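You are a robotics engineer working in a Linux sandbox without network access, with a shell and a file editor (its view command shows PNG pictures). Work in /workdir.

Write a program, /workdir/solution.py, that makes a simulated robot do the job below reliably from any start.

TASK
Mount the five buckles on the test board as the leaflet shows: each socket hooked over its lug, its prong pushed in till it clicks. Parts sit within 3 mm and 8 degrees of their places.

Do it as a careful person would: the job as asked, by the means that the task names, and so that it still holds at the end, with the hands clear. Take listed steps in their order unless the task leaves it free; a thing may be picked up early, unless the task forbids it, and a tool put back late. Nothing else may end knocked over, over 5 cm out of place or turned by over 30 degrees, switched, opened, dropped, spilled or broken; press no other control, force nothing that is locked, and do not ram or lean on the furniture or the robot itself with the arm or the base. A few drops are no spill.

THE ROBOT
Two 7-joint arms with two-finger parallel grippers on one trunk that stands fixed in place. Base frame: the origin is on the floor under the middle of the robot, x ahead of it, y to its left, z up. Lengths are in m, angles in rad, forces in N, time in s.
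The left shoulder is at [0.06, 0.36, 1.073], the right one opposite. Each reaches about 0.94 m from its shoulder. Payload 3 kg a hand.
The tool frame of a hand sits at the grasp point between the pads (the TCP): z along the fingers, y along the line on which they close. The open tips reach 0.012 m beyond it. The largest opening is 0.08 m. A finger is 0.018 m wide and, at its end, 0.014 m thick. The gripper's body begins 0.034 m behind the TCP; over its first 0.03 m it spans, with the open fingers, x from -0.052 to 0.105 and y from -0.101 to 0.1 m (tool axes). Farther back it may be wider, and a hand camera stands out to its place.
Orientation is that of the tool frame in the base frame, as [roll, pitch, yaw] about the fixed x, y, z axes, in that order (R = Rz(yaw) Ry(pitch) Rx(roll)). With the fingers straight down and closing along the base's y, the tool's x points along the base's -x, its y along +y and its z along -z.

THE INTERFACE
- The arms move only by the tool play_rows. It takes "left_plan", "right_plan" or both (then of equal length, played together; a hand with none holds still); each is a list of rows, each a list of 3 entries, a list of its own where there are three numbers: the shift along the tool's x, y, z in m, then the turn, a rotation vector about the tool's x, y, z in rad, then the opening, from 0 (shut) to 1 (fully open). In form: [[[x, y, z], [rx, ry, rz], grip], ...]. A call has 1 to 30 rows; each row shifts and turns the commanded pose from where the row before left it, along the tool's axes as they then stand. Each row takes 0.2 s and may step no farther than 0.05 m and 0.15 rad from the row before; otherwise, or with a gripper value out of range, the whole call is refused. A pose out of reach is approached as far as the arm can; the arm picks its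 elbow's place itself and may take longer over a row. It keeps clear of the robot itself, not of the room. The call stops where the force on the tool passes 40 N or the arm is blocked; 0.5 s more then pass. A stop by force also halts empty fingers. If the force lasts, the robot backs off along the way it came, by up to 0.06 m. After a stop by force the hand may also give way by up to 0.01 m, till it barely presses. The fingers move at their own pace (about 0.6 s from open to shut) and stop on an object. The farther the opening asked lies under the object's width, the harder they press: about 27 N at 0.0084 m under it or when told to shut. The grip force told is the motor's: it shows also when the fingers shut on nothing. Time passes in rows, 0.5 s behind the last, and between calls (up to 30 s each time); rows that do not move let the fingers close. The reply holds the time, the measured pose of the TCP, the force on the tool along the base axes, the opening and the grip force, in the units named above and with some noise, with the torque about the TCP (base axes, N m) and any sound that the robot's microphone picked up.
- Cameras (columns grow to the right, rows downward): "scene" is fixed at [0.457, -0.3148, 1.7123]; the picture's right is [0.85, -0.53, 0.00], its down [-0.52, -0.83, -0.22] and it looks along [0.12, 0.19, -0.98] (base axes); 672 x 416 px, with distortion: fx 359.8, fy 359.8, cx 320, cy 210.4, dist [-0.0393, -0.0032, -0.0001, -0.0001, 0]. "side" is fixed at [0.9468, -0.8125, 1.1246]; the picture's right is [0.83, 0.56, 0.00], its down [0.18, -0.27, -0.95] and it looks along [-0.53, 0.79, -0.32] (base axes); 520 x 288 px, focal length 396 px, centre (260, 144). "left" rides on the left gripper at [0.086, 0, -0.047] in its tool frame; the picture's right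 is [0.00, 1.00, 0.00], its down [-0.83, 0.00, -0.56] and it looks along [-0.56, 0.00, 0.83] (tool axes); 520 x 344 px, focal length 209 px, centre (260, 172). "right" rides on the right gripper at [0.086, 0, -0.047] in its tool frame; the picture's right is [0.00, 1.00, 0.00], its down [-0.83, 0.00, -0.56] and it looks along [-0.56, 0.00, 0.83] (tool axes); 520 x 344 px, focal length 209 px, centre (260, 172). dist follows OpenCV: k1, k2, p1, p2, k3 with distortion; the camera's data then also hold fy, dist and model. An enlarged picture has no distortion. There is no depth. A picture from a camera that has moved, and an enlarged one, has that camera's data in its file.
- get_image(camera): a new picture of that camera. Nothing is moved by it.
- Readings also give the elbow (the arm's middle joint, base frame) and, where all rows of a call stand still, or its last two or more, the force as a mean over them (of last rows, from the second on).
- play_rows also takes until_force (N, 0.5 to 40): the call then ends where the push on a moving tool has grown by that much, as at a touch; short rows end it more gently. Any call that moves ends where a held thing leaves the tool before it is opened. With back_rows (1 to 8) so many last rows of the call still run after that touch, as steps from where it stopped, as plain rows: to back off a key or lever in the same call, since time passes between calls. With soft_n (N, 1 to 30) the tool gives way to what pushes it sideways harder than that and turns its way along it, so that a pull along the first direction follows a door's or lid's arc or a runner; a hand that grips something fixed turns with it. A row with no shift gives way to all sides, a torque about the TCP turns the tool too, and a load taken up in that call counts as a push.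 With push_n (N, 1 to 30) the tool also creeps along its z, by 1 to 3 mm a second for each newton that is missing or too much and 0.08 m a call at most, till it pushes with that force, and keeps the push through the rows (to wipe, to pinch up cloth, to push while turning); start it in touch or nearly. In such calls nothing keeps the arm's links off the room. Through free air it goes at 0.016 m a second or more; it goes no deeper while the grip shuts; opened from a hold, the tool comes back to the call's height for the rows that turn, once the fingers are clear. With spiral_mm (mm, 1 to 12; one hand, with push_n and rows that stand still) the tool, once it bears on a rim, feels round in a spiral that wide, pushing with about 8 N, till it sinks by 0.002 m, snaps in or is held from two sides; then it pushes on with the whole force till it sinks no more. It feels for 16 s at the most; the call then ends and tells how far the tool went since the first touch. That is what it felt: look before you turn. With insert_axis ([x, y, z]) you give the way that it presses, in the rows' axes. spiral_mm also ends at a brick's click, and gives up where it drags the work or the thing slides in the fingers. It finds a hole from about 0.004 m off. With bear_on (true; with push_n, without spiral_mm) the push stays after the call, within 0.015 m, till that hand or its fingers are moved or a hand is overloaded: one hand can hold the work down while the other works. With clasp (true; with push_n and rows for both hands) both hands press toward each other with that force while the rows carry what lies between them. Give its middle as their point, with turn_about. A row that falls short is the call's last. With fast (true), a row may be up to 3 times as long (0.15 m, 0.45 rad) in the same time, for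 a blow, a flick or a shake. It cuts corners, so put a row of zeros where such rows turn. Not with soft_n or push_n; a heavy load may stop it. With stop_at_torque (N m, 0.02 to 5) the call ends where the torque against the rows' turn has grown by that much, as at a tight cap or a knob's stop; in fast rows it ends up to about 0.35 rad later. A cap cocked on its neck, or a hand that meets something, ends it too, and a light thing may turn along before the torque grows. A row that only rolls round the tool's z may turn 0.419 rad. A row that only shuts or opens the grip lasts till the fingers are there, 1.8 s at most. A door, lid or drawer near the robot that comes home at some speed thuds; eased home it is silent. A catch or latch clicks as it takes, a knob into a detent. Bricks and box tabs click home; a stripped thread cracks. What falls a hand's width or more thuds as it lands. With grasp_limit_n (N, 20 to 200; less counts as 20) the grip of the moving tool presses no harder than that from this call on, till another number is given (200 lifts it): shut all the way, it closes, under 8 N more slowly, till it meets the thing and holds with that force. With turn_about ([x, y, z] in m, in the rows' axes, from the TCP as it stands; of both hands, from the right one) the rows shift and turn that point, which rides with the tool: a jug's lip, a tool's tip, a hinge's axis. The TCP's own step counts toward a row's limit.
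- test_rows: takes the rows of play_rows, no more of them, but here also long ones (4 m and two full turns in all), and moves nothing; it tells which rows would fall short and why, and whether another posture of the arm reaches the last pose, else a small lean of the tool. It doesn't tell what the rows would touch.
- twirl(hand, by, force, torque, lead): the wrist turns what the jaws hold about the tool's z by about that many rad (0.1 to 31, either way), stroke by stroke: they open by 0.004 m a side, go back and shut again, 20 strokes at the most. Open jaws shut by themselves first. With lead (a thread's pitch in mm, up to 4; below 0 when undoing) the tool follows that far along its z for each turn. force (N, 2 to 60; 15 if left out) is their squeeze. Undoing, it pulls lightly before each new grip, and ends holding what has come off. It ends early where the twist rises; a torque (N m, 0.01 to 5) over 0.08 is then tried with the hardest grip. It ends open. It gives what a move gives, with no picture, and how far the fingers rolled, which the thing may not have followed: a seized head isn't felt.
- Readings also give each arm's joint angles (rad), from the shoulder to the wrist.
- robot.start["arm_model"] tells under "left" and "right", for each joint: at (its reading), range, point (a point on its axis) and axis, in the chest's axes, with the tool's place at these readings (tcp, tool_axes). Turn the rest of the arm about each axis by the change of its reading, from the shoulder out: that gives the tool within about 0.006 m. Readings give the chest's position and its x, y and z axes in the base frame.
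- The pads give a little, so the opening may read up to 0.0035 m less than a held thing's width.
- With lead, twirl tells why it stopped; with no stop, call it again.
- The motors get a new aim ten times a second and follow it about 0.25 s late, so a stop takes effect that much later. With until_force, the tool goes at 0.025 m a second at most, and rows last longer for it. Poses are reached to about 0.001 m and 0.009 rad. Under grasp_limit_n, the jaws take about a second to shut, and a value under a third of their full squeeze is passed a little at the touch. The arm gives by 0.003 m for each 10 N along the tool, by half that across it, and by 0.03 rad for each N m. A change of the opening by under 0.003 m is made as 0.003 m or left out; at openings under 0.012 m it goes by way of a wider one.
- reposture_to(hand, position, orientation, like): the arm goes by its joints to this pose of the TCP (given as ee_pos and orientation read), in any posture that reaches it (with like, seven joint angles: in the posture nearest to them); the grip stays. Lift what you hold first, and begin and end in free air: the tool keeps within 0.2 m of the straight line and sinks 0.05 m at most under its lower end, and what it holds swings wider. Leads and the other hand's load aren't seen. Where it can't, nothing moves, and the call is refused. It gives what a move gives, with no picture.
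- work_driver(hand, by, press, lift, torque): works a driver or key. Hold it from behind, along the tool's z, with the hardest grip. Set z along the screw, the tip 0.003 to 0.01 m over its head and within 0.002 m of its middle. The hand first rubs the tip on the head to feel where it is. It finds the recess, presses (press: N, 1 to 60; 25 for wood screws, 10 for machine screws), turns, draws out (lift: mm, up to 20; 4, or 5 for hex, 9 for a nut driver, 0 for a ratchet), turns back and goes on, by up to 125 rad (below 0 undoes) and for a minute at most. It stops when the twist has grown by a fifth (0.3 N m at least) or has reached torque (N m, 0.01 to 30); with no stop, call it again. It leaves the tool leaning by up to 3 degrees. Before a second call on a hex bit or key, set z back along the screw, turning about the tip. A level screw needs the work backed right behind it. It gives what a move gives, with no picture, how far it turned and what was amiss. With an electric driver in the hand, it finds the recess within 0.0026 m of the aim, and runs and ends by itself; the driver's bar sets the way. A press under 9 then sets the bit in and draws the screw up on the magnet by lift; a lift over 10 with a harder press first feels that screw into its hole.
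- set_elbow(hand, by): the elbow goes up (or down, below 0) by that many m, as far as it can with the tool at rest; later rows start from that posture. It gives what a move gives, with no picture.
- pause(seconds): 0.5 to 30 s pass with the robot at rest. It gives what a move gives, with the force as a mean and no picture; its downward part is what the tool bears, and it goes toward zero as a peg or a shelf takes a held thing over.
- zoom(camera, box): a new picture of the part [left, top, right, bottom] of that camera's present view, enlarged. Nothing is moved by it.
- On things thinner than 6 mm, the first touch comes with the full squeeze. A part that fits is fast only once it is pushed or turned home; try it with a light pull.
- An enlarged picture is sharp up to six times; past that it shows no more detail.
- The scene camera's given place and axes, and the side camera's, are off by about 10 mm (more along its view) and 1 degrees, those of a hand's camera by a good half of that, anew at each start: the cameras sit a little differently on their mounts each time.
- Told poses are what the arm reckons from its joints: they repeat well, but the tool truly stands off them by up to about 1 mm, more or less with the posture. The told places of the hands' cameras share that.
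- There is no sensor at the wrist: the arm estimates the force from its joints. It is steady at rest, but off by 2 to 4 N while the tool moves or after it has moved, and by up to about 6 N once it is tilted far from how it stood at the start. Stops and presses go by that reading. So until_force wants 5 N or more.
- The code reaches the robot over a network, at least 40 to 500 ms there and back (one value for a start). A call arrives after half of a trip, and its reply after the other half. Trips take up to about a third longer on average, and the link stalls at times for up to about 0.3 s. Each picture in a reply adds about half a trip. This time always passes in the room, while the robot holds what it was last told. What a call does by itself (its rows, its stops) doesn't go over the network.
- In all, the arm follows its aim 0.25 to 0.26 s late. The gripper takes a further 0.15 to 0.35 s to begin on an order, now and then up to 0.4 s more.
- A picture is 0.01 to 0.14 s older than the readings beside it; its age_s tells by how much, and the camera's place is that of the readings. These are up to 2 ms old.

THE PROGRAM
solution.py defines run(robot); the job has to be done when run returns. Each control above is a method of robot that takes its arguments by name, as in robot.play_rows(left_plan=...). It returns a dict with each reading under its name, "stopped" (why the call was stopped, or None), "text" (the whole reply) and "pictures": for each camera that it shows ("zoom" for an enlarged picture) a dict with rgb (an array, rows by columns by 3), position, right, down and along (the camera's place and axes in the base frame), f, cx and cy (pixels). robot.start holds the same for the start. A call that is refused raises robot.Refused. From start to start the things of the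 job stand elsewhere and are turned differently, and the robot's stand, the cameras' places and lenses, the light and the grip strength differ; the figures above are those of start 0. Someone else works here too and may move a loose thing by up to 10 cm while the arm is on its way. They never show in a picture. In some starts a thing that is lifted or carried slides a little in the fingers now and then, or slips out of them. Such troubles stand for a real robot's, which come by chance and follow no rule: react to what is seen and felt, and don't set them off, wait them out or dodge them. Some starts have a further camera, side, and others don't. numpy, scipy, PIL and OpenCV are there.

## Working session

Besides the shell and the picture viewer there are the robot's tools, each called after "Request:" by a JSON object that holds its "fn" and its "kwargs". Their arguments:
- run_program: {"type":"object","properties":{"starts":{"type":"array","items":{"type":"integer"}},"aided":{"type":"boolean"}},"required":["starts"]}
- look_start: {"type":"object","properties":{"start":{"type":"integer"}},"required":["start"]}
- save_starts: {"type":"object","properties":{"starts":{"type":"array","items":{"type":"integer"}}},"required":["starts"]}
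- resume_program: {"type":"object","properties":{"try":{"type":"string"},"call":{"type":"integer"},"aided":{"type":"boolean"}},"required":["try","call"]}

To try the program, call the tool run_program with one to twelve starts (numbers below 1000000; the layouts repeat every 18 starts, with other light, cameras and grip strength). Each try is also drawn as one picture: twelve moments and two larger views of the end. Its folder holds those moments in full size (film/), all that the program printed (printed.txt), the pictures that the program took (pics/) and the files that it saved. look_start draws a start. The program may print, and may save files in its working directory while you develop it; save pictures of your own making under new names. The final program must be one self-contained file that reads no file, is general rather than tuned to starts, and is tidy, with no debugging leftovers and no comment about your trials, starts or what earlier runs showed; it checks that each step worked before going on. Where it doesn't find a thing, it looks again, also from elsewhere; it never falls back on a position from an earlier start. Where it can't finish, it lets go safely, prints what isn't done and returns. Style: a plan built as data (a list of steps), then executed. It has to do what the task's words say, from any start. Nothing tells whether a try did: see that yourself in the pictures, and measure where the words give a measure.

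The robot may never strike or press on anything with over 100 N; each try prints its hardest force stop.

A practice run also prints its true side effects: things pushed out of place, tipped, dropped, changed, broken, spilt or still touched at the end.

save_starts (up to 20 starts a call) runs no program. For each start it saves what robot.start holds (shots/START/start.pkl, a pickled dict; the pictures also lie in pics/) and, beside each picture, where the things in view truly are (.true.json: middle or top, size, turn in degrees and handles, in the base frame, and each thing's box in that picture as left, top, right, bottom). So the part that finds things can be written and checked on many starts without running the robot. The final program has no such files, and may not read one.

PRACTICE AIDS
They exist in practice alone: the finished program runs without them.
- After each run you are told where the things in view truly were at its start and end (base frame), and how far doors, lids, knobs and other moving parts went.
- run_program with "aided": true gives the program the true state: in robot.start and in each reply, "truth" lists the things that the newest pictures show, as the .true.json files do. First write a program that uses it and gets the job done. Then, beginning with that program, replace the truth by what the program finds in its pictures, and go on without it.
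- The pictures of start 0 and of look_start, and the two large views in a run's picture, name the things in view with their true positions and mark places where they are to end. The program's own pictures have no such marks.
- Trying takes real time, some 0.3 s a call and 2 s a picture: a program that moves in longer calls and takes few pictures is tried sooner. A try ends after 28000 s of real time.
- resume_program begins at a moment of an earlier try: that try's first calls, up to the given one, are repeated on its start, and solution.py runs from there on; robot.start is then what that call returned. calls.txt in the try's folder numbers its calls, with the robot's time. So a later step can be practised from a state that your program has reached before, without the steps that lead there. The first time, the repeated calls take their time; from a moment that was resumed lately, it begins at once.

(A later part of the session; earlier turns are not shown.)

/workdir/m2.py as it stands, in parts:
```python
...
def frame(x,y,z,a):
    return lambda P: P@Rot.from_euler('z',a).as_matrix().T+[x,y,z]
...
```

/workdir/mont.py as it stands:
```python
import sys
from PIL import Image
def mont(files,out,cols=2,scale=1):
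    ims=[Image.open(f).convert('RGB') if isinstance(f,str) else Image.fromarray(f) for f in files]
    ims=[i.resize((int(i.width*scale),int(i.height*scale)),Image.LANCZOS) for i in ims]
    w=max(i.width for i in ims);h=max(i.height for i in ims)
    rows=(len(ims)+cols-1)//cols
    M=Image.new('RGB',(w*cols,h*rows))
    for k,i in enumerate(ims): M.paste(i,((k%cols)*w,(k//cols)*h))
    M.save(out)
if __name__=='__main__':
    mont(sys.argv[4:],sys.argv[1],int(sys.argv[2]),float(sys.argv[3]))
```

```bash
mkdir -p /workdir/src; cd /workdir/src; cat > a_geom.py <<'E'
import itertools
from collections import namedtuple

import cv2
import numpy as np
from scipy.ndimage import gaussian_filter1d
from scipy.optimize import least_squares
from scipy.spatial.transform import Rotation

MM = 1e-3
DEG = np.pi / 180


# ---------------------------------------------------------------------------
# Poses: 4 x 4 matrices
# ---------------------------------------------------------------------------

def rigid(shift=(0, 0, 0), turn=(0, 0, 0)):
    """The pose with this origin and this rotation vector."""
    pose = np.eye(4)
    pose[:3, :3] = cv2.Rodrigues(np.array(turn, float))[0]
    pose[:3, 3] = shift
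    return pose


def shifted(x=0.0, y=0.0, z=0.0):
    return rigid((x, y, z))


def level(place, yaw):
    return rigid(place, (0, 0, yaw))


def inverse(pose):
    return np.linalg.inv(pose)


def carried(pose, points):
    """Points of a frame, expressed in the frame that the pose is given in."""
    return np.asarray(points, float) @ pose[:3, :3].T + pose[:3, 3]


def turn_of(pose):
    return Rotation.from_matrix(pose[:3, :3]).as_rotvec()


def yaw_of(pose):
    return np.arctan2(pose[1, 0], pose[0, 0])


def apart(a, b):
    """Distance and angle between two poses."""
    step = inverse(a) @ b
    return np.linalg.norm(step[:3, 3]), np.linalg.norm(turn_of(step))


def between(a, b, step, turn):
    """Evenly spaced poses that lead from a to b, ending at b."""
    distance, angle = apart(a, b)
    count = int(max(1, np.ceil(distance / step), np.ceil(angle / turn)))
    rotation = turn_of(inverse(a) @ b)
    shift = b[:3, 3] - a[:3, 3]
    return [rigid(share * shift) @ a @ rigid(turn=share * rotation)
            for share in np.arange(1, count + 1) / count]


def tool_at(place, heading=0.0, lean=0.0):
    """A tool pose with the fingers down, in a level frame.

    At heading 0 the jaws close along x and the hand camera looks along +y.
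    A positive lean points the fingers the way that the camera looks.
    """
    fingers_down = np.eye(4)
    fingers_down[:3, :3] = [[0, -1, 0], [-1, 0, 0], [0, 0, -1]]
    return level(place, heading) @ rigid(turn=(lean, 0, 0)) @ fingers_down


def box_points(x, y, z, spacing=1.0):
    """A grid of points that fills a box, corners included."""
    axes = [np.linspace(low, high, int((high - low) / spacing) + 2) for low, high in (x, y, z)]
    return np.stack(np.meshgrid(*axes), -1).reshape(-1, 3)


E
cat > b_shapes.py <<'E'
# ---------------------------------------------------------------------------
# The kit. Drawings are in mm: x to the right, y the way a prong goes in, z up.
# A socket's origin lies under the middle of its mouth and a prong's under the
# middle of its shoulder, so the halves of a shut buckle have the same pose.
# The board's origin is the middle of its top face.
# ---------------------------------------------------------------------------

STRAP = {"red": 15, "yellow": 20, "green": 25, "blue": 32, "black": 40}
LUG_X = {"red": -128.5, "yellow": -76.0, "green": -18.5, "blue": 45.0, "black": 116.0}
LUG_Y, LUG_HEIGHT = 52.0, 16.0
MARK_Y = (-75.8, -64.0)
BOARD_HALF, BOARD_THICKNESS = (157.1, 79.6), 16.0
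SLOT_FROM_END = 7.4
PRONG_BODY = 23.05


def mirrored(half):
    half = np.array(half, float)
    return np.vstack([half, half[::-1] * [-1, 1]])


def oblong(width, near, far, x=0.0):
    return mirrored([(width / 2, near), (width / 2, far)]) + [x, 0]


def arc(x, y, radius, start, end, count):
    return [(x + radius * np.cos(a), y + radius * np.sin(a)) for a in np.linspace(start, end, count)]


def chain(outline, z, closed=True):
    corners = [(x, y, z) for x, y in outline]
    return list(zip(corners, corners[1:] + corners[:closed]))


class Shape:
    """A thing as the edges that a camera sees of it and the upright prisms that fill it."""

    CELL = 0.25

    def __init__(self, edges, prisms, spacing):
        points, tangents = [], []
        for start, end in np.array(edges, float):
            length = np.linalg.norm(end - start)
            count = max(1, int(length / spacing))
            points += [start + (end - start) * (k + 0.5) / count for k in range(count)]
            tangents += [(end - start) / length] * count
        self.points, self.tangents = np.array(points) * MM, np.array(tangents)
        self.prisms = prisms
        outlines = np.vstack([outline for outline, _, _ in prisms])
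        self.top = max(high for _, _, high in prisms)
        self.corners = box_points(*zip(outlines.min(0), outlines.max(0)), (0, self.top), 1e3) * MM
        self.middle = self.corners.mean(0)
        self.origin = outlines.min(0) - 1
        size = ((outlines.max(0) + 1 - self.origin) / self.CELL).astype(int)
        self.low, self.high = np.full((2, size[1], size[0]), np.nan, np.float32)
        for outline, low, high in prisms:
            cells = np.zeros(self.low.shape, np.uint8)
            cv2.fillPoly(cells, [np.round((outline - self.origin) / self.CELL).astype(np.int32)], 1)
            inside = cv2.erode(cells, np.ones((3, 3))) > 0
            self.low[inside], self.high[inside] = low + 0.05, high - 0.05

    def visible_from(self, eye):
        """Which edge points the thing itself does not hide from an eye in its frame."""
        rays = eye - self.points
        rays /= np.linalg.norm(rays, axis=1, keepdims=True)
        probes = self.points[:, None] / MM + np.arange(0.6, 40, 0.5)[:, None] * rays[:, None]
        cells = np.round((probes[..., :2] - self.origin) / self.CELL).astype(int)
        column = cells[..., 0].clip(0, self.low.shape[1] - 1)
        row = cells[..., 1].clip(0, self.low.shape[0] - 1)
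        return ~((probes[..., 2] > self.low[row, column]) & (probes[..., 2] < self.high[row, column])).any(1)


class Part:
    """One half of a buckle; its sizes grow with the width of the strap."""

    def __init__(self, colour, kind):
        self.colour, self.kind, self.name = colour, kind, f"{colour} {kind}"
        strap = STRAP[colour]
        extra = strap - 15
        width, height = strap + 8, 10.85 + 0.098 * extra
        socket_length = 32.15 + 0.652 * extra
        arm_length = 18.27 + 0.649 * extra
        notch = (8.5 + 0.263 * extra, 17.4 + 0.53 * extra)
        if kind == "socket":
            self.shape = self._socket(strap, width, height, socket_length, notch, 3.75 + 0.112 * extra)
            self.waist = (notch[1] + socket_length - 4) / 2 * MM
        else:
            self.shape = self._prong(strap, width, height, arm_length)
            self.waist = -13 * MM
        self.width, self.arm_length = width * MM, arm_length * MM
        self.lug = np.array([LUG_X[colour], LUG_Y, 0]) * MM
        self.slot = np.array([0, socket_length - SLOT_FROM_END, 0]) * MM
        self.seat = rigid(self.lug - self.slot)

    @staticmethod
    def _socket(strap, width, height, length, notch, notch_depth):
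        half_chord = (notch[1] - notch[0]) / 2
        radius = (half_chord ** 2 + notch_depth ** 2) / (2 * notch_depth)
        sweep = np.arcsin(half_chord / radius)
        outline = mirrored(
            [(width / 2, 0)]
            + arc(width / 2 - notch_depth + radius, np.mean(notch), radius, np.pi + sweep, np.pi - sweep, 9)
            + arc(width / 2 - 4, length - 4, 4, 0, np.pi / 2, 6))
        slot = oblong(strap, length - SLOT_FROM_END - 3, length - SLOT_FROM_END + 3)
        mouth = oblong(width - 4, 2.05, height - 1.85)
        edges = chain(outline, 0) + chain(outline, height) + chain(slot, height)
        edges += [((a[0], 0, a[1]), (b[0], 0, b[1])) for a, b in chain(mouth, 0)]
        edges += [((x, y, 0), (x, y, height)) for x in (-width / 2, width / 2) for y in (0, *notch)]
        return Shape(edges, [(outline, 0, height)], 0.8)

    @staticmethod
    def _prong(strap, width, height, length):
        side, low, high = width / 2, 2.4, height - 2.4
        body = mirrored(arc(side - 4, 4 - PRONG_BODY, 4, -np.pi / 2, 0, 6) + [(side, 0)])
        barb = (1.58 + 0.427 * length, 2.2 + 0.659 * length)
        arm = np.array([(side - 3, 0), (side - 3, barb[0]), (side - 1.15, barb[0]), (side - 1.15, barb[1]),
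                        (side - 4.7, length), (side - 6.6, length), (side - 5.23, barb[0]), (side - 5.23, 0)])
        guide = oblong(1.43 + 0.113 * strap, 0, 0.797 * length)
        tines = [arm, arm * [-1, 1], guide]
        edges = chain(body, 0) + chain(body, height)
        edges += chain(oblong(strap, -11.2, -7.1), height) + chain(oblong(strap, -18.74, -14.6), height)
        edges += [((x, 0, 0), (x, 0, height)) for x in (-side, side)]
        for tine in tines:
            edges += chain(tine, low, closed=False) + chain(tine, high, closed=False)
        return Shape(edges, [(body, 0, height)] + [(tine, low, high) for tine in tines], 0.8)


def board_shape():
    """The board's outline, its colour marks and its lugs."""
    edges = chain(oblong(2 * BOARD_HALF[0], -BOARD_HALF[1], BOARD_HALF[1]), 0)
    prisms = []
    for colour, x in LUG_X.items():
        edges += chain(oblong(STRAP[colour] + 6.75, *MARK_Y, x), 0)
        width, near, far = STRAP[colour] - 1.75, LUG_Y - 2.3, LUG_Y + 2.3
        side = [(width / 2, 0), (width / 2, LUG_HEIGHT - 2.2), (width / 2 - 1.75, LUG_HEIGHT - 0.4)]
        for a, b in chain(mirrored(side) + [x, 0], 0):
            edges += [((a[0], y, a[1]), (b[0], y, b[1])) for y in (near, far)]
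        prisms.append((oblong(width, near, far, x), 0, LUG_HEIGHT - 1.2))
    return Shape(edges, prisms, 1.5)


BOARD = board_shape()
PARTS = {(colour, kind): Part(colour, kind) for colour in STRAP for kind in ("socket", "prong")}


E
cat > c_vision.py <<'E'
# ---------------------------------------------------------------------------
# Pictures
# ---------------------------------------------------------------------------

Fit = namedtuple("Fit", "pose support")


class View:
    """An undistorted picture with its camera. `fix` takes the told camera pose to the true one."""

    def __init__(self, picture, fix=np.eye(4)):
        self.rgb = np.asarray(picture["rgb"], np.float32)
        self.size = np.array(self.rgb.shape[1::-1])
        self.focal = picture["f"]
        self.centre = np.array([picture["cx"], picture["cy"]]) - 0.5
        axes = np.column_stack([picture["right"], picture["down"], picture["along"]])
        self.told = rigid(picture["position"], Rotation.from_matrix(axes).as_rotvec())
        self.camera = self.told @ fix
        self.hidden = np.zeros(self.rgb.shape[:2], np.uint8)

    def project(self, points, camera=None):
        seen = carried(inverse(self.camera if camera is None else camera), points)
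        return self.centre + self.focal * seen[..., :2] / np.maximum(seen[..., 2:], 1e-3)

    def on_plane(self, pixels, height):
        """Where the rays through these pixels meet the level plane at this height."""
        flat = (np.atleast_2d(pixels) - self.centre) / self.focal
        rays = np.column_stack([flat, np.ones(len(flat))]) @ self.camera[:3, :3].T
        eye = self.camera[:3, 3]
        return eye + rays * ((height - eye[2]) / np.minimum(rays[:, 2:], -1e-3))

    def scale_at(self, point):
        """Pixels to the metre near a point."""
        return self.focal / np.linalg.norm(point - self.camera[:3, 3])

    def hide(self, points):
        """Leave out the part of the picture that a thing with these corners covers."""
        hull = cv2.convexHull(np.round(self.project(points).clip(-1e4, 1e4)).astype(np.int32))
        cv2.fillConvexPoly(self.hidden, hull, 1)

    def shows(self, pixels, border=3):
        inside = ((pixels > border) & (pixels < self.size - 1 - border)).all(-1)
        cells = np.round(pixels.clip(0, self.size - 1)).astype(int)
        return inside & (self.hidden[cells[..., 1], cells[..., 0]] == 0)


def sample(image, pixels, border=cv2.BORDER_REPLICATE):
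    pixels = pixels.astype(np.float32)
    return cv2.remap(image, pixels[..., 0], pixels[..., 1], cv2.INTER_LINEAR, borderMode=border)


def find_edges(view, pixels, normals, reach):
    """Offset and strength of the best colour edge within `reach` pixels along each normal."""
    step = max(0.4, reach / 20)
    blur = max(0.9, reach / 8)
    offsets = np.arange(-np.ceil((reach + 2 * blur) / step), np.ceil((reach + 2 * blur) / step) + 1) * step
    lines = pixels[:, None] + offsets[:, None] * normals[:, None]
    along = normals[:, None, ::-1] * [1, -1]
    profiles = sum(sample(view.rgb, lines + k * along) for k in range(-2, 3)) / 5
    slopes = np.linalg.norm(gaussian_filter1d(profiles, blur / step, axis=1, order=1, mode="nearest"), axis=-1)
    before, here, after = slopes[:, :-2], slopes[:, 1:-1], slopes[:, 2:]
    offsets = offsets[1:-1]
    peaks = (here > before) & (here >= after) & (abs(offsets) <= reach)
    best = np.arange(len(pixels)), np.argmax(peaks * np.sqrt(here) * np.exp(-(offsets / reach) ** 2), axis=1)
    bend = np.minimum(before[best] - 2 * here[best] + after[best], -1e-6)
    nudge = (0.5 * (before[best] - after[best]) / bend).clip(-0.5, 0.5)
    return offsets[best[1]] + nudge * step, peaks[best] * here[best] * 2.5 * blur / step


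def match_edges(view, shape, pose, camera, reach):
    """Pair the visible edge points of a shape with edges in the picture."""
    points = carried(pose, shape.points)
    pixels = view.project(points, camera)
    chosen = np.flatnonzero(view.shows(pixels) & shape.visible_from(carried(inverse(pose), camera[:3, 3])))
    if not len(chosen):
        return shape.points[chosen], pixels[chosen], pixels[chosen], np.zeros(0)
    pixels = pixels[chosen]
    ahead = view.project(points[chosen] + 0.1 * MM * shape.tangents[chosen] @ pose[:3, :3].T, camera) - pixels
    normals = ahead[:, ::-1] * [1, -1] / np.linalg.norm(ahead, axis=1, keepdims=True).clip(1e-9)
    offsets, strengths = find_edges(view, pixels, normals, reach)
    weights = ((strengths - 4) / 16).clip(0, 1)
    return shape.points[chosen], pixels + offsets[:, None] * normals, normals, weights


def align(shape, views, place, spread, reach):
    """Find the numbers that lay a shape's edges on those in the pictures.

    `place` turns the numbers into the shape's pose and one camera pose for each view,
    `spread` tells how far each number is likely to be from zero, and `reach` how far off
    an edge may be at first. Also gives the share of the edges that were then found.
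    """
    spread = np.array(spread, float)
    numbers = np.zeros(len(spread))
    pose, _ = place(numbers)
    scales = [view.scale_at(carried(pose, shape.middle)) for view in views]
    widest = max(scales) * reach
    for shrink in [0.7 ** k for k in range(30) if widest * 0.7 ** k > 2] + [0, 0]:
        pose, cameras = place(numbers)
        reaches = [max(2.0, scale * reach * shrink) for scale in scales]
        matches = [match_edges(view, shape, pose, camera, width)
                   for view, camera, width in zip(views, cameras, reaches)]
        weights = np.concatenate([match[3] for match in matches])

        def misses(trial):
            pose, cameras = place(trial)
            return np.concatenate([
                ((view.project(carried(pose, points), camera) - pixels) * normals).sum(1) / width
                for view, camera, width, (points, pixels, normals, _) in zip(views, cameras, reaches, matches)])

        miss = misses(numbers)
        slopes = np.array([(misses(numbers + 0.01 * step) - miss) / 0.01 for step in np.diag(spread)]).T
        change = np.zeros(len(spread))
        for softness in (0.7, 0.4, 0.3):
            weighted = slopes.T * weights / (1 + ((miss + slopes @ change) / softness) ** 2)
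            change = -np.linalg.solve(weighted @ slopes + np.eye(len(spread)), weighted @ miss + numbers / spread)
        numbers = numbers + change * spread
    found = np.sqrt(weights) * (abs(misses(numbers)) < 0.6)
    return numbers, found.sum() / max(len(found), 40)


def fit(shape, views, guess, shift, turn, reach):
    """Refine a thing's pose; `shift` and `turn` tell how unsure the guess is about the thing's axes."""
    pivot = rigid(shape.middle)

    def place(numbers):
        return guess @ pivot @ rigid(numbers[:3], numbers[3:]) @ inverse(pivot), [view.camera for view in views]

    numbers, support = align(shape, views, place, np.maximum([*shift, *turn], 1e-6), reach)
    return Fit(place(numbers)[0], support)


def chroma(rgb):
    """Redness and blueness as log ratios to green, and the log brightness."""
    logs = np.log(rgb + 8)
    return logs[..., 0] - logs[..., 1], logs[..., 2] - logs[..., 1], logs.mean(-1)


def colour_score(rgb, colour):
    """Above zero where a picture has one of the four bright colours."""
    red, blue, _ = chroma(rgb)
    if colour == "red":
        return np.minimum(red - 0.42, blue + 0.25)
    if colour == "yellow":
        return np.minimum(-blue - 0.68, 0.4 - red)
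    if colour == "green":
        return np.minimum(-red - 0.24, -blue)
    return np.minimum(blue - 0.33, 0.02 - red)


def find_marks(view):
    """The board's pose from its row of colour marks, and the marks' pixels; or None."""
    colours = ("red", "yellow", "green", "blue")
    smooth = cv2.GaussianBlur(view.rgb, (0, 0), 0.7)
    eye = view.camera[:3, 3]
    blobs = {}
    for colour in colours:
        _, _, stats, centres = cv2.connectedComponentsWithStats((colour_score(smooth, colour) > 0).astype(np.uint8))
        keep = 1 + np.flatnonzero(stats[1:, cv2.CC_STAT_AREA] >= 8)
        if not len(keep):
            return None
        spots, right, down = (view.on_plane(centres[keep] + step, eye[2] - 1) - eye for step in ((0, 0), (1, 0), (0, 1)))
        areas = stats[keep, cv2.CC_STAT_AREA] * abs(np.cross(right - spots, down - spots)[:, 2])
        blobs[colour] = spots, areas, centres[keep]
    best, least = None, 1.0
    span = (LUG_X["blue"] - LUG_X["red"]) * MM
    for first, last in itertools.product(blobs["red"][0], blobs["blue"][0]):
        drop = span / max(np.linalg.norm(last - first), 1e-6)
        if not 0.55 < eye[2] - drop < 0.95:
            continue
        cost, pixels = 0.0, []
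        for colour in colours:
            spots, areas, centres = blobs[colour]
            due = first + (last - first) * (LUG_X[colour] - LUG_X["red"]) * MM / span
            area = (STRAP[colour] + 7) * (MARK_Y[1] - MARK_Y[0]) * MM ** 2
            costs = np.hypot(np.linalg.norm(spots - due, axis=1) * drop / (6 * MM),
                             np.log(areas.clip(1e-12) * drop ** 2 / area) / 0.8)
            cost = max(cost, costs.min())
            pixels.append(centres[costs.argmin()])
        if cost < least:
            at_red = level(eye + first * drop, np.arctan2(*(last - first)[1::-1]))
            best, least = (at_red @ shifted(-LUG_X["red"] * MM, -np.mean(MARK_Y) * MM), np.array(pixels)), cost
    return best


def calibrate(views):
    """The board's pose and a hand camera's fix from views of the board; or None."""
    sightings = [(view, marks) for view in views if (marks := find_marks(view))]
    if len(sightings) < 3:
        return None
    marks = np.array([(x * MM, np.mean(MARK_Y) * MM, 0) for x in list(LUG_X.values())[:4]])
    spread = np.array([10 * MM] * 3 + [1 * DEG] * 3 + [30 * MM] * 3 + [5 * DEG])

    def unpack(numbers):
        return sightings[0][1][0] @ level(numbers[6:9], numbers[9]), rigid(numbers[:3], numbers[3:6])

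    def misses(numbers):
        board, fix = unpack(numbers)
        return np.concatenate([(view.project(carried(board, marks), view.told @ fix) - pixels).ravel()
                               for view, (_, pixels) in sightings] + [0.5 * numbers / spread])

    rough = least_squares(misses, np.zeros(10), x_scale=spread, loss="soft_l1").x

    def place(numbers):
        board, fix = unpack(rough + numbers)
        return board, [view.told @ fix for view in views]

    numbers, support = align(BOARD, views, place, spread, 6 * MM)
    return (*unpack(rough + numbers), support)


E
cd ..; cat > dev.py <<'E'
import glob,pickle,time,sys,json
exec(''.join(open(f).read() for f in sorted(glob.glob('/workdir/src/[a-y]_*.py'))))
from mont import mont
np.set_printoptions(precision=3,suppress=True,linewidth=200)
def overlay(view,items,zoom=2,gamma=.75):
    im=cv2.resize((255*(view.rgb.clip(0,255)/255)**gamma).astype(np.uint8),None,fx=zoom,fy=zoom,interpolation=cv2.INTER_CUBIC)
    for k,(shape,pose) in enumerate(items):
        q=view.project(carried(pose,shape.points)); ok=view.shows(q)&shape.visible_from(carried(inverse(pose),view.camera[:3,3]))
        for p in q[ok]: cv2.circle(im,tuple(np.round((p+.5)*zoom-.5).astype(int)),1,[(0,255,255),(255,0,255),(255,255,255)][k%3],-1)
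    return im
def show(T): return np.r_[T[:3,3]*1e3,turn_of(T)/DEG].round(2)
def truth(s):
    T={}
    for f in glob.glob(f'/workdir/shots/{s%18}/pics/*.true.json'):
        for t in json.load(open(f))['things']: T[(t['name'],tuple(t['centre']))]=t
    return list(T.values())
E
cat > t1.py <<'E'
from dev import *
for s in range(18):
    st=pickle.load(open(f'shots/{s}/start.pkl','rb')); out=[]
    for cam in('scene','left','right'):
        m=find_marks(View(st['pictures'][cam])); out.append(None if m is None else show(m[0])[[0,1,2,5]].round().tolist())
    print(s,[t['centre'] for t in truth(s) if t['name']=='test board'],out)
S=pickle.load(open('runs/005_start0/shots.pkl','rb'))
for sel in(range(0,30,3),(0,3,18,24,27),(3,18,24,27),(0,3,6,9,18)):
    t=time.time();b,fix,sup=calibrate([View(S[i]) for i in sel]); print(show(b),show(fix),sup,time.time()-t)
E
python3 t1.py
```

```text
0 [[0.58, -0.078, 0.736]] [None, None, [575.0, -69.0, 748.0, -44.0]]
1 [] [[667.0, -21.0, 745.0, -46.0], [647.0, -21.0, 726.0, -46.0], [648.0, 5.0, 730.0, -45.0]]
2 [[0.58, -0.148, 0.736]] [None, None, [581.0, -144.0, 731.0, -45.0]]
3 [[0.615, -0.042, 0.736]] [None, [600.0, -43.0, 740.0, -45.0], [611.0, -45.0, 730.0, -46.0]]
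4 [[0.651, -0.007, 0.736]] [[674.0, -15.0, 759.0, -45.0], [651.0, -10.0, 729.0, -46.0], [652.0, -4.0, 737.0, -44.0]]
5 [[0.58, -0.078, 0.736]] [[580.0, -89.0, 751.0, -45.0], [584.0, -76.0, 735.0, -45.0], None]
6 [[0.58, -0.148, 0.736]] [[579.0, -167.0, 714.0, -45.0], None, [567.0, -145.0, 736.0, -45.0]]
7 [[0.615, -0.042, 0.736]] [[604.0, -40.0, 725.0, -45.0], [616.0, -39.0, 737.0, -45.0], [607.0, -40.0, 734.0, -44.0]]
8 [] [[584.0, -84.0, 745.0, -46.0], [592.0, -78.0, 726.0, -45.0], None]
9 [[0.721, -0.007, 0.736]] [None, [728.0, -5.0, 736.0, -45.0], [727.0, -10.0, 736.0, -45.0]]
10 [[0.651, -0.007, 0.736]] [None, [656.0, -1.0, 722.0, -45.0], [651.0, -5.0, 727.0, -46.0]]
11 [[0.615, -0.042, 0.736]] [[612.0, -50.0, 761.0, -45.0], None, None]
12 [[0.615, -0.113, 0.736]] [[613.0, -104.0, 745.0, -44.0], [598.0, -114.0, 739.0, -45.0], [610.0, -112.0, 731.0, -45.0]]
13 [[0.651, -0.078, 0.736]] [[648.0, -82.0, 739.0, -45.0], [650.0, -82.0, 741.0, -46.0], [648.0, -78.0, 741.0, -46.0]]
14 [[0.651, -0.148, 0.736]] [[652.0, -145.0, 722.0, -45.0], [654.0, -149.0, 739.0, -46.0], [654.0, -152.0, 733.0, -45.0]]
15 [[0.58, -0.078, 0.736]] [None, [574.0, -80.0, 731.0, -45.0], [584.0, -71.0, 732.0, -46.0]]
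16 [[0.58, -0.078, 0.736]] [[589.0, -94.0, 747.0, -44.0], [579.0, -77.0, 731.0, -45.0], [575.0, -81.0, 739.0, -45.0]]
17 [[0.515, 0.305, 0.736]] [[536.0, 303.0, 721.0, 1.0], [517.0, 309.0, 752.0, -0.0], [515.0, 302.0, 747.0, 0.0]]
[578.46 -77.23 734.8    0.     0.   -44.98] [-5.08 -8.67 12.1  -0.18 -0.48  0.72] 0.93197644 0.7543702125549316
[578.74 -77.08 734.83   0.     0.   -44.99] [-5.09 -8.25 12.2  -0.15 -0.49  0.73] 0.94398975 0.31699585914611816
[578.65 -77.18 734.38   0.     0.   -45.04] [-4.99 -8.58 12.68 -0.18 -0.51  0.78] 0.9419997 0.2914011478424072
[578.38 -77.29 734.97   0.     0.   -44.95] [-5.02 -8.44 11.88 -0.15 -0.47  0.69] 0.93848014 0.35793232917785645
```

```bash
cd /workdir && ls && cat src/a_geom.py src/b_shapes.py
```

```text
dev.py
e1.py
e2.py
e3.py
lay.py
lay2.py
lay3.py
lib0.py
m1.py
m2.py
m3.py
m4.py
m5.py
m6.py
mont.py
pics
runs
shots
solution.py
src
start0
t1.py
tmp
import itertools
from collections import namedtuple

import cv2
import numpy as np
from scipy.ndimage import gaussian_filter1d
from scipy.optimize import least_squares
from scipy.spatial.transform import Rotation

MM = 1e-3
DEG = np.pi / 180


# ---------------------------------------------------------------------------
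# Poses: 4 x 4 matrices
# ---------------------------------------------------------------------------

def rigid(shift=(0, 0, 0), turn=(0, 0, 0)):
    """The pose with this origin and this rotation vector."""
    pose = np.eye(4)
    pose[:3, :3] = cv2.Rodrigues(np.array(turn, float))[0]
    pose[:3, 3] = shift
    return pose


def shifted(x=0.0, y=0.0, z=0.0):
    return rigid((x, y, z))


def level(place, yaw):
    return rigid(place, (0, 0, yaw))


def inverse(pose):
    return np.linalg.inv(pose)


def carried(pose, points):
    """Points of a frame, expressed in the frame that the pose is given in."""
    return np.asarray(points, float) @ pose[:3, :3].T + pose[:3, 3]


def turn_of(pose):
    return Rotation.from_matrix(pose[:3, :3]).as_rotvec()


def yaw_of(pose):
    return np.arctan2(pose[1, 0], pose[0, 0])


def apart(a, b):
    """Distance and angle between two poses."""
    step = inverse(a) @ b
    return np.linalg.norm(step[:3, 3]), np.linalg.norm(turn_of(step))


def between(a, b, step, turn):
    """Evenly spaced poses that lead from a to b, ending at b."""
    distance, angle = apart(a, b)
    count = int(max(1, np.ceil(distance / step), np.ceil(angle / turn)))
    rotation = turn_of(inverse(a) @ b)
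    shift = b[:3, 3] - a[:3, 3]
    return [rigid(share * shift) @ a @ rigid(turn=share * rotation)
            for share in np.arange(1, count + 1) / count]


def tool_at(place, heading=0.0, lean=0.0):
    """A tool pose with the fingers down, in a level frame.

    At heading 0 the jaws close along x and the hand camera looks along +y.
    A positive lean points the fingers the way that the camera looks.
    """
    fingers_down = np.eye(4)
    fingers_down[:3, :3] = [[0, -1, 0], [-1, 0, 0], [0, 0, -1]]
    return level(place, heading) @ rigid(turn=(lean, 0, 0)) @ fingers_down


def box_points(x, y, z, spacing=1.0):
    """A grid of points that fills a box, corners included."""
    axes = [np.linspace(low, high, int((high - low) / spacing) + 2) for low, high in (x, y, z)]
    return np.stack(np.meshgrid(*axes), -1).reshape(-1, 3)


# ---------------------------------------------------------------------------
# The kit. Drawings are in mm: x to the right, y the way a prong goes in, z up.
# A socket's origin lies under the middle of its mouth and a prong's under the
# middle of its shoulder, so the halves of a shut buckle have the same pose.
# The board's origin is the middle of its top face.
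# ---------------------------------------------------------------------------

STRAP = {"red": 15, "yellow": 20, "green": 25, "blue": 32, "black": 40}
LUG_X = {"red": -128.5, "yellow": -76.0, "green": -18.5, "blue": 45.0, "black": 116.0}
LUG_Y, LUG_HEIGHT = 52.0, 16.0
MARK_Y = (-75.8, -64.0)
BOARD_HALF, BOARD_THICKNESS = (157.1, 79.6), 16.0
SLOT_FROM_END = 7.4
PRONG_BODY = 23.05


def mirrored(half):
    half = np.array(half, float)
    return np.vstack([half, half[::-1] * [-1, 1]])


def oblong(width, near, far, x=0.0):
    return mirrored([(width / 2, near), (width / 2, far)]) + [x, 0]


def arc(x, y, radius, start, end, count):
    return [(x + radius * np.cos(a), y + radius * np.sin(a)) for a in np.linspace(start, end, count)]


def chain(outline, z, closed=True):
    corners = [(x, y, z) for x, y in outline]
    return list(zip(corners, corners[1:] + corners[:closed]))


class Shape:
    """A thing as the edges that a camera sees of it and the upright prisms that fill it."""

    CELL = 0.25

    def __init__(self, edges, prisms, spacing):
        points, tangents = [], []
        for start, end in np.array(edges, float):
            length = np.linalg.norm(end - start)
            count = max(1, int(length / spacing))
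            points += [start + (end - start) * (k + 0.5) / count for k in range(count)]
            tangents += [(end - start) / length] * count
        self.points, self.tangents = np.array(points) * MM, np.array(tangents)
        self.prisms = prisms
        outlines = np.vstack([outline for outline, _, _ in prisms])
        self.top = max(high for _, _, high in prisms)
        self.corners = box_points(*zip(outlines.min(0), outlines.max(0)), (0, self.top), 1e3) * MM
        self.middle = self.corners.mean(0)
        self.origin = outlines.min(0) - 1
        size = ((outlines.max(0) + 1 - self.origin) / self.CELL).astype(int)
        self.low, self.high = np.full((2, size[1], size[0]), np.nan, np.float32)
        for outline, low, high in prisms:
            cells = np.zeros(self.low.shape, np.uint8)
            cv2.fillPoly(cells, [np.round((outline - self.origin) / self.CELL).astype(np.int32)], 1)
            inside = cv2.erode(cells, np.ones((3, 3))) > 0
            self.low[inside], self.high[inside] = low + 0.05, high - 0.05

    def visible_from(self, eye):
        """Which edge points the thing itself does not hide from an eye in its frame."""
        rays = eye - self.points
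        rays /= np.linalg.norm(rays, axis=1, keepdims=True)
        probes = self.points[:, None] / MM + np.arange(0.6, 40, 0.5)[:, None] * rays[:, None]
        cells = np.round((probes[..., :2] - self.origin) / self.CELL).astype(int)
        column = cells[..., 0].clip(0, self.low.shape[1] - 1)
        row = cells[..., 1].clip(0, self.low.shape[0] - 1)
        return ~((probes[..., 2] > self.low[row, column]) & (probes[..., 2] < self.high[row, column])).any(1)


class Part:
    """One half of a buckle; its sizes grow with the width of the strap."""

    def __init__(self, colour, kind):
        self.colour, self.kind, self.name = colour, kind, f"{colour} {kind}"
        strap = STRAP[colour]
        extra = strap - 15
        width, height = strap + 8, 10.85 + 0.098 * extra
        socket_length = 32.15 + 0.652 * extra
        arm_length = 18.27 + 0.649 * extra
        notch = (8.5 + 0.263 * extra, 17.4 + 0.53 * extra)
        if kind == "socket":
            self.shape = self._socket(strap, width, height, socket_length, notch, 3.75 + 0.112 * extra)
            self.waist = (notch[1] + socket_length - 4) / 2 * MM
        else:
            self.shape = self._prong(strap, width, height, arm_length)
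            self.waist = -13 * MM
        self.width, self.arm_length = width * MM, arm_length * MM
        self.lug = np.array([LUG_X[colour], LUG_Y, 0]) * MM
        self.slot = np.array([0, socket_length - SLOT_FROM_END, 0]) * MM
        self.seat = rigid(self.lug - self.slot)

    @staticmethod
    def _socket(strap, width, height, length, notch, notch_depth):
        half_chord = (notch[1] - notch[0]) / 2
        radius = (half_chord ** 2 + notch_depth ** 2) / (2 * notch_depth)
        sweep = np.arcsin(half_chord / radius)
        outline = mirrored(
            [(width / 2, 0)]
            + arc(width / 2 - notch_depth + radius, np.mean(notch), radius, np.pi + sweep, np.pi - sweep, 9)
            + arc(width / 2 - 4, length - 4, 4, 0, np.pi / 2, 6))
        slot = oblong(strap, length - SLOT_FROM_END - 3, length - SLOT_FROM_END + 3)
        mouth = oblong(width - 4, 2.05, height - 1.85)
        edges = chain(outline, 0) + chain(outline, height) + chain(slot, height)
        edges += [((a[0], 0, a[1]), (b[0], 0, b[1])) for a, b in chain(mouth, 0)]
        edges += [((x, y, 0), (x, y, height)) for x in (-width / 2, width / 2) for y in (0, *notch)]
        return Shape(edges, [(outline, 0, height)], 0.8)

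    @staticmethod
    def _prong(strap, width, height, length):
        side, low, high = width / 2, 2.4, height - 2.4
        body = mirrored(arc(side - 4, 4 - PRONG_BODY, 4, -np.pi / 2, 0, 6) + [(side, 0)])
        barb = (1.58 + 0.427 * length, 2.2 + 0.659 * length)
        arm = np.array([(side - 3, 0), (side - 3, barb[0]), (side - 1.15, barb[0]), (side - 1.15, barb[1]),
                        (side - 4.7, length), (side - 6.6, length), (side - 5.23, barb[0]), (side - 5.23, 0)])
        guide = oblong(1.43 + 0.113 * strap, 0, 0.797 * length)
        tines = [arm, arm * [-1, 1], guide]
        edges = chain(body, 0) + chain(body, height)
        edges += chain(oblong(strap, -11.2, -7.1), height) + chain(oblong(strap, -18.74, -14.6), height)
        edges += [((x, 0, 0), (x, 0, height)) for x in (-side, side)]
        for tine in tines:
            edges += chain(tine, low, closed=False) + chain(tine, high, closed=False)
        return Shape(edges, [(body, 0, height)] + [(tine, low, high) for tine in tines], 0.8)


def board_shape():
    """The board's outline, its colour marks and its lugs."""
    edges = chain(oblong(2 * BOARD_HALF[0], -BOARD_HALF[1], BOARD_HALF[1]), 0)
    prisms = []
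    for colour, x in LUG_X.items():
        edges += chain(oblong(STRAP[colour] + 6.75, *MARK_Y, x), 0)
        width, near, far = STRAP[colour] - 1.75, LUG_Y - 2.3, LUG_Y + 2.3
        side = [(width / 2, 0), (width / 2, LUG_HEIGHT - 2.2), (width / 2 - 1.75, LUG_HEIGHT - 0.4)]
        for a, b in chain(mirrored(side) + [x, 0], 0):
            edges += [((a[0], y, a[1]), (b[0], y, b[1])) for y in (near, far)]
        prisms.append((oblong(width, near, far, x), 0, LUG_HEIGHT - 1.2))
    return Shape(edges, prisms, 1.5)


BOARD = board_shape()
PARTS = {(colour, kind): Part(colour, kind) for colour in STRAP for kind in ("socket", "prong")}
```

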